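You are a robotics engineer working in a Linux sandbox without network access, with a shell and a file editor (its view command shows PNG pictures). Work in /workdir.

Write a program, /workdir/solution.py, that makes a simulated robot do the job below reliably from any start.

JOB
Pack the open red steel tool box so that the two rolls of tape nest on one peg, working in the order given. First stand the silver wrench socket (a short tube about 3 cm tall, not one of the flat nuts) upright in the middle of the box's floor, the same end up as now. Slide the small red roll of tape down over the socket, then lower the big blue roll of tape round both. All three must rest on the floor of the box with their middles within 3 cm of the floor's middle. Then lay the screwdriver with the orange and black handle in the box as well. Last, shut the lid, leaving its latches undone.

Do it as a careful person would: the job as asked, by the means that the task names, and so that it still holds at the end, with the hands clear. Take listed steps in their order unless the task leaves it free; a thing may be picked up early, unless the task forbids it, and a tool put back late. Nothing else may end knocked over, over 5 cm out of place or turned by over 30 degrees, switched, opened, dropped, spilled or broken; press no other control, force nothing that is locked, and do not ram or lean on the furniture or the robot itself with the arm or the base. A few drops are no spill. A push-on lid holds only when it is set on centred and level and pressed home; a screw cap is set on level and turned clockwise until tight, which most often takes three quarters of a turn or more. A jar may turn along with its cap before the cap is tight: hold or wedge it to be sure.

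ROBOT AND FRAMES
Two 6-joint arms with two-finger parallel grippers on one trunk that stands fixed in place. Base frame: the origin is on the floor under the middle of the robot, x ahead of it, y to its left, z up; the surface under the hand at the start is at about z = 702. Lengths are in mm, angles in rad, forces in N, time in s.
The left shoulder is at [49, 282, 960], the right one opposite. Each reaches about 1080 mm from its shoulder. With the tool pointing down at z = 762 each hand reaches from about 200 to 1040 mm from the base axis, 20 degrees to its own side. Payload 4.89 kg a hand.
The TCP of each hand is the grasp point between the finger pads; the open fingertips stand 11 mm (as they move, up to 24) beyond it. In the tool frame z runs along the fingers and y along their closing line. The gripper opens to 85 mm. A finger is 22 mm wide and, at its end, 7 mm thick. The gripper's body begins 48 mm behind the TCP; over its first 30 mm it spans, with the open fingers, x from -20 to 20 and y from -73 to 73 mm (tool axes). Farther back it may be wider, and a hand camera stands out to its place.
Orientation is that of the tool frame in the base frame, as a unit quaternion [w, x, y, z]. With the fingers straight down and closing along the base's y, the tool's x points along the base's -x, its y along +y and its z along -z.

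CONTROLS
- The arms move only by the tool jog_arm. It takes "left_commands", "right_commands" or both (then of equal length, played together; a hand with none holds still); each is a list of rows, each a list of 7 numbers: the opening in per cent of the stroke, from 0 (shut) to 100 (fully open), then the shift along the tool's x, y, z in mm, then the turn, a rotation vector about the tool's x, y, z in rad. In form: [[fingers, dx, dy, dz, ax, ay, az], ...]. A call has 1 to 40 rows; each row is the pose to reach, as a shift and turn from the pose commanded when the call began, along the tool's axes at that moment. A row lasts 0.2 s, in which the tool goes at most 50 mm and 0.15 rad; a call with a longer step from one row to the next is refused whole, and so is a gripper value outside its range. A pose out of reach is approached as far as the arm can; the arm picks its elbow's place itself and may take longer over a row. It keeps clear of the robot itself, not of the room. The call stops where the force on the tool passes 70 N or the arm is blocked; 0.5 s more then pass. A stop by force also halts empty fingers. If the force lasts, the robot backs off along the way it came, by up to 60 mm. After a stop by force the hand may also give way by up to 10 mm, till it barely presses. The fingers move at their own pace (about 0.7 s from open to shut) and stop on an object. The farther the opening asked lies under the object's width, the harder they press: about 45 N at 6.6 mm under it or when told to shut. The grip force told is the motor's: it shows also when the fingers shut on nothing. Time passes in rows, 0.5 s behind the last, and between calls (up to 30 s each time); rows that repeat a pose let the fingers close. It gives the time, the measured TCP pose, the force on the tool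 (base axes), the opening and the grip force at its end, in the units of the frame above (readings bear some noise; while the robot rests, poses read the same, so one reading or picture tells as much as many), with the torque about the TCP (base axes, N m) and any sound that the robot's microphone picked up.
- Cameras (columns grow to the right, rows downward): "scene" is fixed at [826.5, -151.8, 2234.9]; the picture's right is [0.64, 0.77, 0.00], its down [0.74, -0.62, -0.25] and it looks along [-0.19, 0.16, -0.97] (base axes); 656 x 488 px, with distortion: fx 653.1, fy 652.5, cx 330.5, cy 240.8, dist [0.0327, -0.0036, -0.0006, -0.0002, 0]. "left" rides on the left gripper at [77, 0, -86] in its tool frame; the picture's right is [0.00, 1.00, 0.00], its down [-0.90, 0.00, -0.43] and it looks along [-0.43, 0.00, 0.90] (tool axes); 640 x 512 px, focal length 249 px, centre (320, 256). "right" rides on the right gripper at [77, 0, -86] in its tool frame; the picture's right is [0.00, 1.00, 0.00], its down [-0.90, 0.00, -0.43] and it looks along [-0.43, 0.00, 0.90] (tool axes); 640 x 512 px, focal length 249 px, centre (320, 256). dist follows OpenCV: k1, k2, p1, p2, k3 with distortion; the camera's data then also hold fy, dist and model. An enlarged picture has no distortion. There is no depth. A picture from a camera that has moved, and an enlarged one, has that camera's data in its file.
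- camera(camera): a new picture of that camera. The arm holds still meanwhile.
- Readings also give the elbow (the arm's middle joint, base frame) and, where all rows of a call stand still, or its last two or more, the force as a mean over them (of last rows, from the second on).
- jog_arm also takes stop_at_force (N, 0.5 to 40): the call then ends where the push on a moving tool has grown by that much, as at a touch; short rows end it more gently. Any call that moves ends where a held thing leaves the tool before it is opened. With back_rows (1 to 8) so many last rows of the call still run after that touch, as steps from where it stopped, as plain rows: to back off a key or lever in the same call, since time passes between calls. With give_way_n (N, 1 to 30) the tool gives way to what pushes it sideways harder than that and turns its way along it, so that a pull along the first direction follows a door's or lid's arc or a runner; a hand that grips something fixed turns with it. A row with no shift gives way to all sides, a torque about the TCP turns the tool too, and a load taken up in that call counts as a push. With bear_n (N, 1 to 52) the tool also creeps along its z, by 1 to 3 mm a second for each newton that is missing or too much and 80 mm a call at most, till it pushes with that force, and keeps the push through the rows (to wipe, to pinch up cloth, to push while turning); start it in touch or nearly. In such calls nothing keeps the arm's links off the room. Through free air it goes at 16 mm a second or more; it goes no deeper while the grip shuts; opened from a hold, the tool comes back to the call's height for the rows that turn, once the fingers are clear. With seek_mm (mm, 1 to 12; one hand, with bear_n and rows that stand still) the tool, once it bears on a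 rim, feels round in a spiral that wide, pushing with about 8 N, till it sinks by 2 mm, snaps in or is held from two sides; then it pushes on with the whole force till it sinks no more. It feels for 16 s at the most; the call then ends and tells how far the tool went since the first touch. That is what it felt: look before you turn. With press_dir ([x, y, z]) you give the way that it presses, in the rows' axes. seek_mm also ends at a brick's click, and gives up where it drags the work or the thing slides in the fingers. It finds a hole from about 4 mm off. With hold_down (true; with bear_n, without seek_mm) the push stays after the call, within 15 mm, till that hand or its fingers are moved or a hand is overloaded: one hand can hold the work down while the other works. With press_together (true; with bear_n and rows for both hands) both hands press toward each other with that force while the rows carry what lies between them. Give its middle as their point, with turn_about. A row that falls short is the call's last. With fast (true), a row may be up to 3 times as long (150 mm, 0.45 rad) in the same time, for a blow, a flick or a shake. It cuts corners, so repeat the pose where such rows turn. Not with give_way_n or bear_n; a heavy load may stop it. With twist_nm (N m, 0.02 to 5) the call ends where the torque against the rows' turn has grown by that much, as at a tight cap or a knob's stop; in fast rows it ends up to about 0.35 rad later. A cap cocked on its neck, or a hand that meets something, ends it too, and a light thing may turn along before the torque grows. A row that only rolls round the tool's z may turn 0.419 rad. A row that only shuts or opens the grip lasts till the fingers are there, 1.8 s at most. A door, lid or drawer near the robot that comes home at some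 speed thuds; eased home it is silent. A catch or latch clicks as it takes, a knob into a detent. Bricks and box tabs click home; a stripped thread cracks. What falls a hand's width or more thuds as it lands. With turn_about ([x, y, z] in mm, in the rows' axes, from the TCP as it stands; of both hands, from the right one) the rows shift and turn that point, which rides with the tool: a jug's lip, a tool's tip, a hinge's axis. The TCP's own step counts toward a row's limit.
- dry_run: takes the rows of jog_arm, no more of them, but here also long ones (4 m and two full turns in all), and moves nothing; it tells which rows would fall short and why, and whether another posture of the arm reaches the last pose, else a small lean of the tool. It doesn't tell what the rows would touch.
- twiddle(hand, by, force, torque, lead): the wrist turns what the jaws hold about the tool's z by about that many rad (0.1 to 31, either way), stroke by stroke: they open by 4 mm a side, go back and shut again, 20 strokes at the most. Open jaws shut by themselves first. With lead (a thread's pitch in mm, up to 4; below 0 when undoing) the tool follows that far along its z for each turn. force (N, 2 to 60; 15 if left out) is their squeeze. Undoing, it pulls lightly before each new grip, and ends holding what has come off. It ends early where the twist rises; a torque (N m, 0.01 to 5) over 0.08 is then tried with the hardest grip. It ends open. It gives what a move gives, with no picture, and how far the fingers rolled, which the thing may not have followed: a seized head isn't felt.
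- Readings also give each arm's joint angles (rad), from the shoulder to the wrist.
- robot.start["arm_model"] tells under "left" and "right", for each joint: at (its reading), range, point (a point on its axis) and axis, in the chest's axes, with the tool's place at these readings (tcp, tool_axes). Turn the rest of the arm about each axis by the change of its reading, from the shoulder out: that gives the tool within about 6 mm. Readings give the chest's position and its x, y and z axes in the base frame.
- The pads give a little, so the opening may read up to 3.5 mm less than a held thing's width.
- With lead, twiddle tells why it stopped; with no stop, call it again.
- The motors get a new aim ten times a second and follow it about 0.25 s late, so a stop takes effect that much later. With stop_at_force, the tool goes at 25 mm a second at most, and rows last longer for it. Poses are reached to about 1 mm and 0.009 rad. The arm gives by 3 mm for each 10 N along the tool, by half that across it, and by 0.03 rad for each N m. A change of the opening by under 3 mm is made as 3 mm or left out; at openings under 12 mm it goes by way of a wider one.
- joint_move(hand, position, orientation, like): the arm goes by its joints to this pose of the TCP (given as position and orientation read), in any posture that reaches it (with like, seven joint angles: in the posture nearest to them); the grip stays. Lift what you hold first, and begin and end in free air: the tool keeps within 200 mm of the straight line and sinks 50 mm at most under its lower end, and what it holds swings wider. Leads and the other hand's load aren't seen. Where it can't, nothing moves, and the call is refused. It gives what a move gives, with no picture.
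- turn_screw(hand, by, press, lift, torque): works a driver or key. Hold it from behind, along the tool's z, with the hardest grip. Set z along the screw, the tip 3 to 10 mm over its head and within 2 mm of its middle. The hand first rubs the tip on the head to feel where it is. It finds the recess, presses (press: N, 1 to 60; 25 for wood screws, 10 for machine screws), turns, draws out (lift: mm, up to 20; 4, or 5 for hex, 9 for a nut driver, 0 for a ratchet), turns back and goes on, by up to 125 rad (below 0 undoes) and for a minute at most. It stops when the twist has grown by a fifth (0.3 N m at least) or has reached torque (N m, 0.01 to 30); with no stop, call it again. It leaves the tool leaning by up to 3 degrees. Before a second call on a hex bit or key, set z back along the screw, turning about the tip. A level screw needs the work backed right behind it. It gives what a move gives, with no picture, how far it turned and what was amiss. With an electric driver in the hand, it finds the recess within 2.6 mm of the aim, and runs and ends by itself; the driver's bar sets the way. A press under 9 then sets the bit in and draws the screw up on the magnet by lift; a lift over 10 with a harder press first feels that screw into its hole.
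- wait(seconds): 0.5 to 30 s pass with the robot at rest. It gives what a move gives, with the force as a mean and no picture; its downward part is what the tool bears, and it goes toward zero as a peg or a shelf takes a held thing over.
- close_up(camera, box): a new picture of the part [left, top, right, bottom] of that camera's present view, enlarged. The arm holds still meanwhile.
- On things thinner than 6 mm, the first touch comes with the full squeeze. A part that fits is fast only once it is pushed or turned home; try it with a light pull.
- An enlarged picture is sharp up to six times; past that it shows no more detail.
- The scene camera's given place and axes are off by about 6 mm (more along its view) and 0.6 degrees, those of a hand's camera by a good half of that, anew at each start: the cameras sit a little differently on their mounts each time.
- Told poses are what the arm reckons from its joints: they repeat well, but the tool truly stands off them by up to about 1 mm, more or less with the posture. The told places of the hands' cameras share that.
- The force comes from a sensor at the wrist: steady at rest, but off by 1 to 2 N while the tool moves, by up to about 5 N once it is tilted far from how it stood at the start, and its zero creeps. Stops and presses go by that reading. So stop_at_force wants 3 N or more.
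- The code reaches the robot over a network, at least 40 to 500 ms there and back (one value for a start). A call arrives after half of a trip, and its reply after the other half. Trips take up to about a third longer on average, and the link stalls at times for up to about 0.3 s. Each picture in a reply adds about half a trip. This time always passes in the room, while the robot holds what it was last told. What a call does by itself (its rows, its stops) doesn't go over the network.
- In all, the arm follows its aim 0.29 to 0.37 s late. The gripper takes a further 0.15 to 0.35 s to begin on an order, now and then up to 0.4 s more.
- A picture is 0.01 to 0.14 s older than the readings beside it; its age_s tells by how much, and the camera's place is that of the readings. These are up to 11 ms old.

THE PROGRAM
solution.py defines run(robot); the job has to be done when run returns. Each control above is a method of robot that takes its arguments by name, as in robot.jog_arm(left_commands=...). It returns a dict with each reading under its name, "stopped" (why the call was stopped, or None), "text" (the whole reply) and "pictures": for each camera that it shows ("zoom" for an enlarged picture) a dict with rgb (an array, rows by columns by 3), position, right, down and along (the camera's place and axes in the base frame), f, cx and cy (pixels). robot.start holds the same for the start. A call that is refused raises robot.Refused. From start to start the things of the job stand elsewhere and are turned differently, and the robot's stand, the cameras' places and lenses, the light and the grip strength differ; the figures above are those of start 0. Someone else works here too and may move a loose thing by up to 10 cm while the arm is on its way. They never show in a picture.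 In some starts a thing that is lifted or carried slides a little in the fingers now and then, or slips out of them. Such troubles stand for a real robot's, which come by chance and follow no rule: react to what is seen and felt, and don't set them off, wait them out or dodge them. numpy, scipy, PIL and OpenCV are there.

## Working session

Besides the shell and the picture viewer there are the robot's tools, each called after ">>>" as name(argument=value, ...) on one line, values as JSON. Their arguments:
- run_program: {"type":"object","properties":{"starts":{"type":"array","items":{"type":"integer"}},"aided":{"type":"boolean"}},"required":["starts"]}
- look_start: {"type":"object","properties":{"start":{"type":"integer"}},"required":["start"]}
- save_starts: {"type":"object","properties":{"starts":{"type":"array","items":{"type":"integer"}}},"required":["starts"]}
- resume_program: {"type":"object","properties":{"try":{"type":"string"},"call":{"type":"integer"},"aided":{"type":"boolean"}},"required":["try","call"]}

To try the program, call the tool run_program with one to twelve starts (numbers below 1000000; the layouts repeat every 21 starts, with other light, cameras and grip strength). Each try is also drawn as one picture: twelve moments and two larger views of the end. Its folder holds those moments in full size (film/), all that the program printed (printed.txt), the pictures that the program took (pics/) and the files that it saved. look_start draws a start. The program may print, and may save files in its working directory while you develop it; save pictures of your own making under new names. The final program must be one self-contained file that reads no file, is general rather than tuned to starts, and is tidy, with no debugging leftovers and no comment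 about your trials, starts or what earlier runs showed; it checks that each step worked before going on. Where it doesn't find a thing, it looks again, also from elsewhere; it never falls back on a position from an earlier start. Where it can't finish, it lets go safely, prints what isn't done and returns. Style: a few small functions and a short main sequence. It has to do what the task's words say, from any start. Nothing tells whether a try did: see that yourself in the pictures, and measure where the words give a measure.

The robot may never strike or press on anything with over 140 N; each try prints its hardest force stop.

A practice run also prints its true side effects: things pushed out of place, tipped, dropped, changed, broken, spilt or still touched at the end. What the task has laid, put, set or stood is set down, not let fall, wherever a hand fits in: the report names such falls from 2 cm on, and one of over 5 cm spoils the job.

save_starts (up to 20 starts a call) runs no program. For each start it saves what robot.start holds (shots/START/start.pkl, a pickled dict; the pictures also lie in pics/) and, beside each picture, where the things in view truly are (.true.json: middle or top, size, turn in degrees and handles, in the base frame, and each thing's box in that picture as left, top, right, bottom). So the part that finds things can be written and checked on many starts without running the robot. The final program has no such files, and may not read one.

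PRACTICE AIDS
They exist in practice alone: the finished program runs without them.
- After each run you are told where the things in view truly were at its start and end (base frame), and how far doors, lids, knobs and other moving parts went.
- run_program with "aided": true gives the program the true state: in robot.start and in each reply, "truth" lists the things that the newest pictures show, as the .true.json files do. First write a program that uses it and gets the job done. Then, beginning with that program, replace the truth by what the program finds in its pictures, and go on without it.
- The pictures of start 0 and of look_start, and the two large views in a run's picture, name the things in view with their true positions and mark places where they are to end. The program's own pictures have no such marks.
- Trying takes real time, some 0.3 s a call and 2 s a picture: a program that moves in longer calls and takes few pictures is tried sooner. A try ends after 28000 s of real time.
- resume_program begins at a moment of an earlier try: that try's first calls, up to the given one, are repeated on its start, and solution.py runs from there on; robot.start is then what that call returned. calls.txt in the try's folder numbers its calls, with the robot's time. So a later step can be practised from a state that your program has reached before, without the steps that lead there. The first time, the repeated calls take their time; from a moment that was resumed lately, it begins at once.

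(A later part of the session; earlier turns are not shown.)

View /workdir/runs/052_start95/film.png

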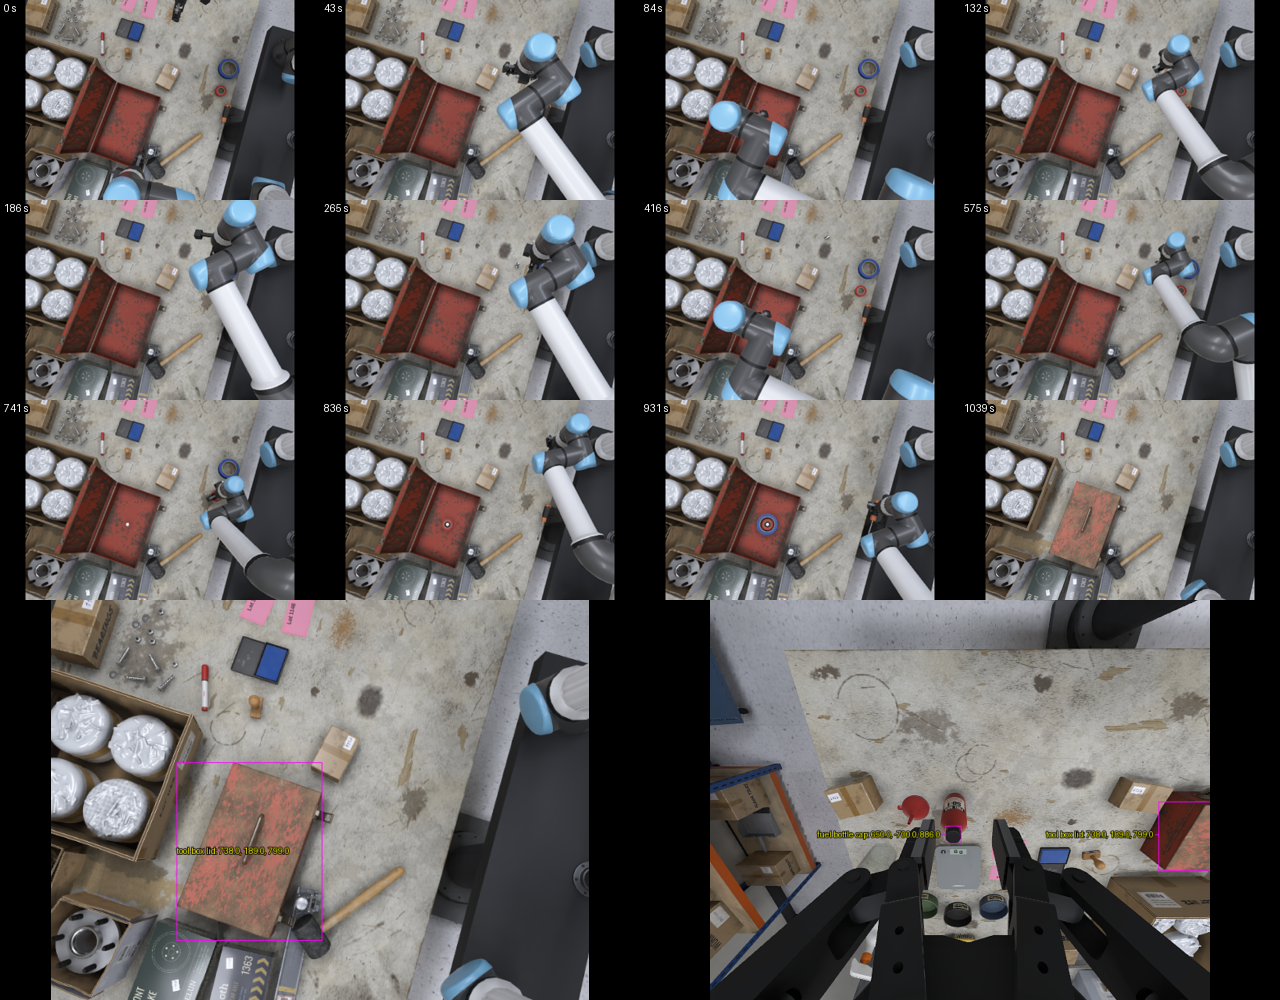

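View /tmp/b.png

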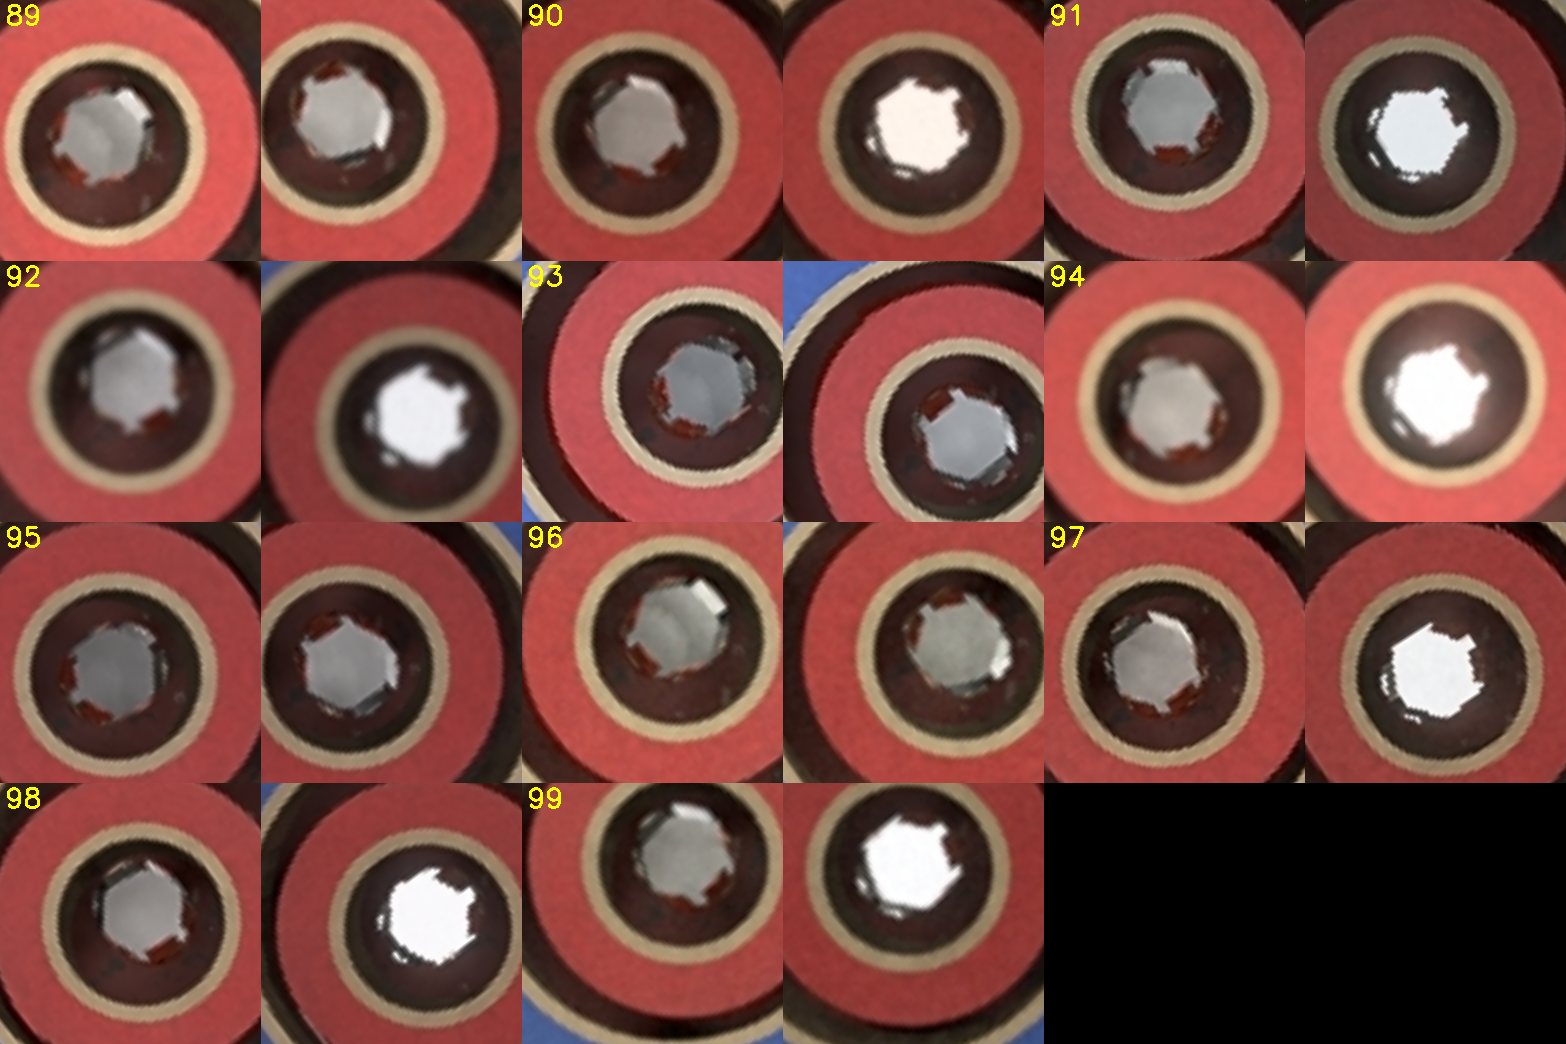

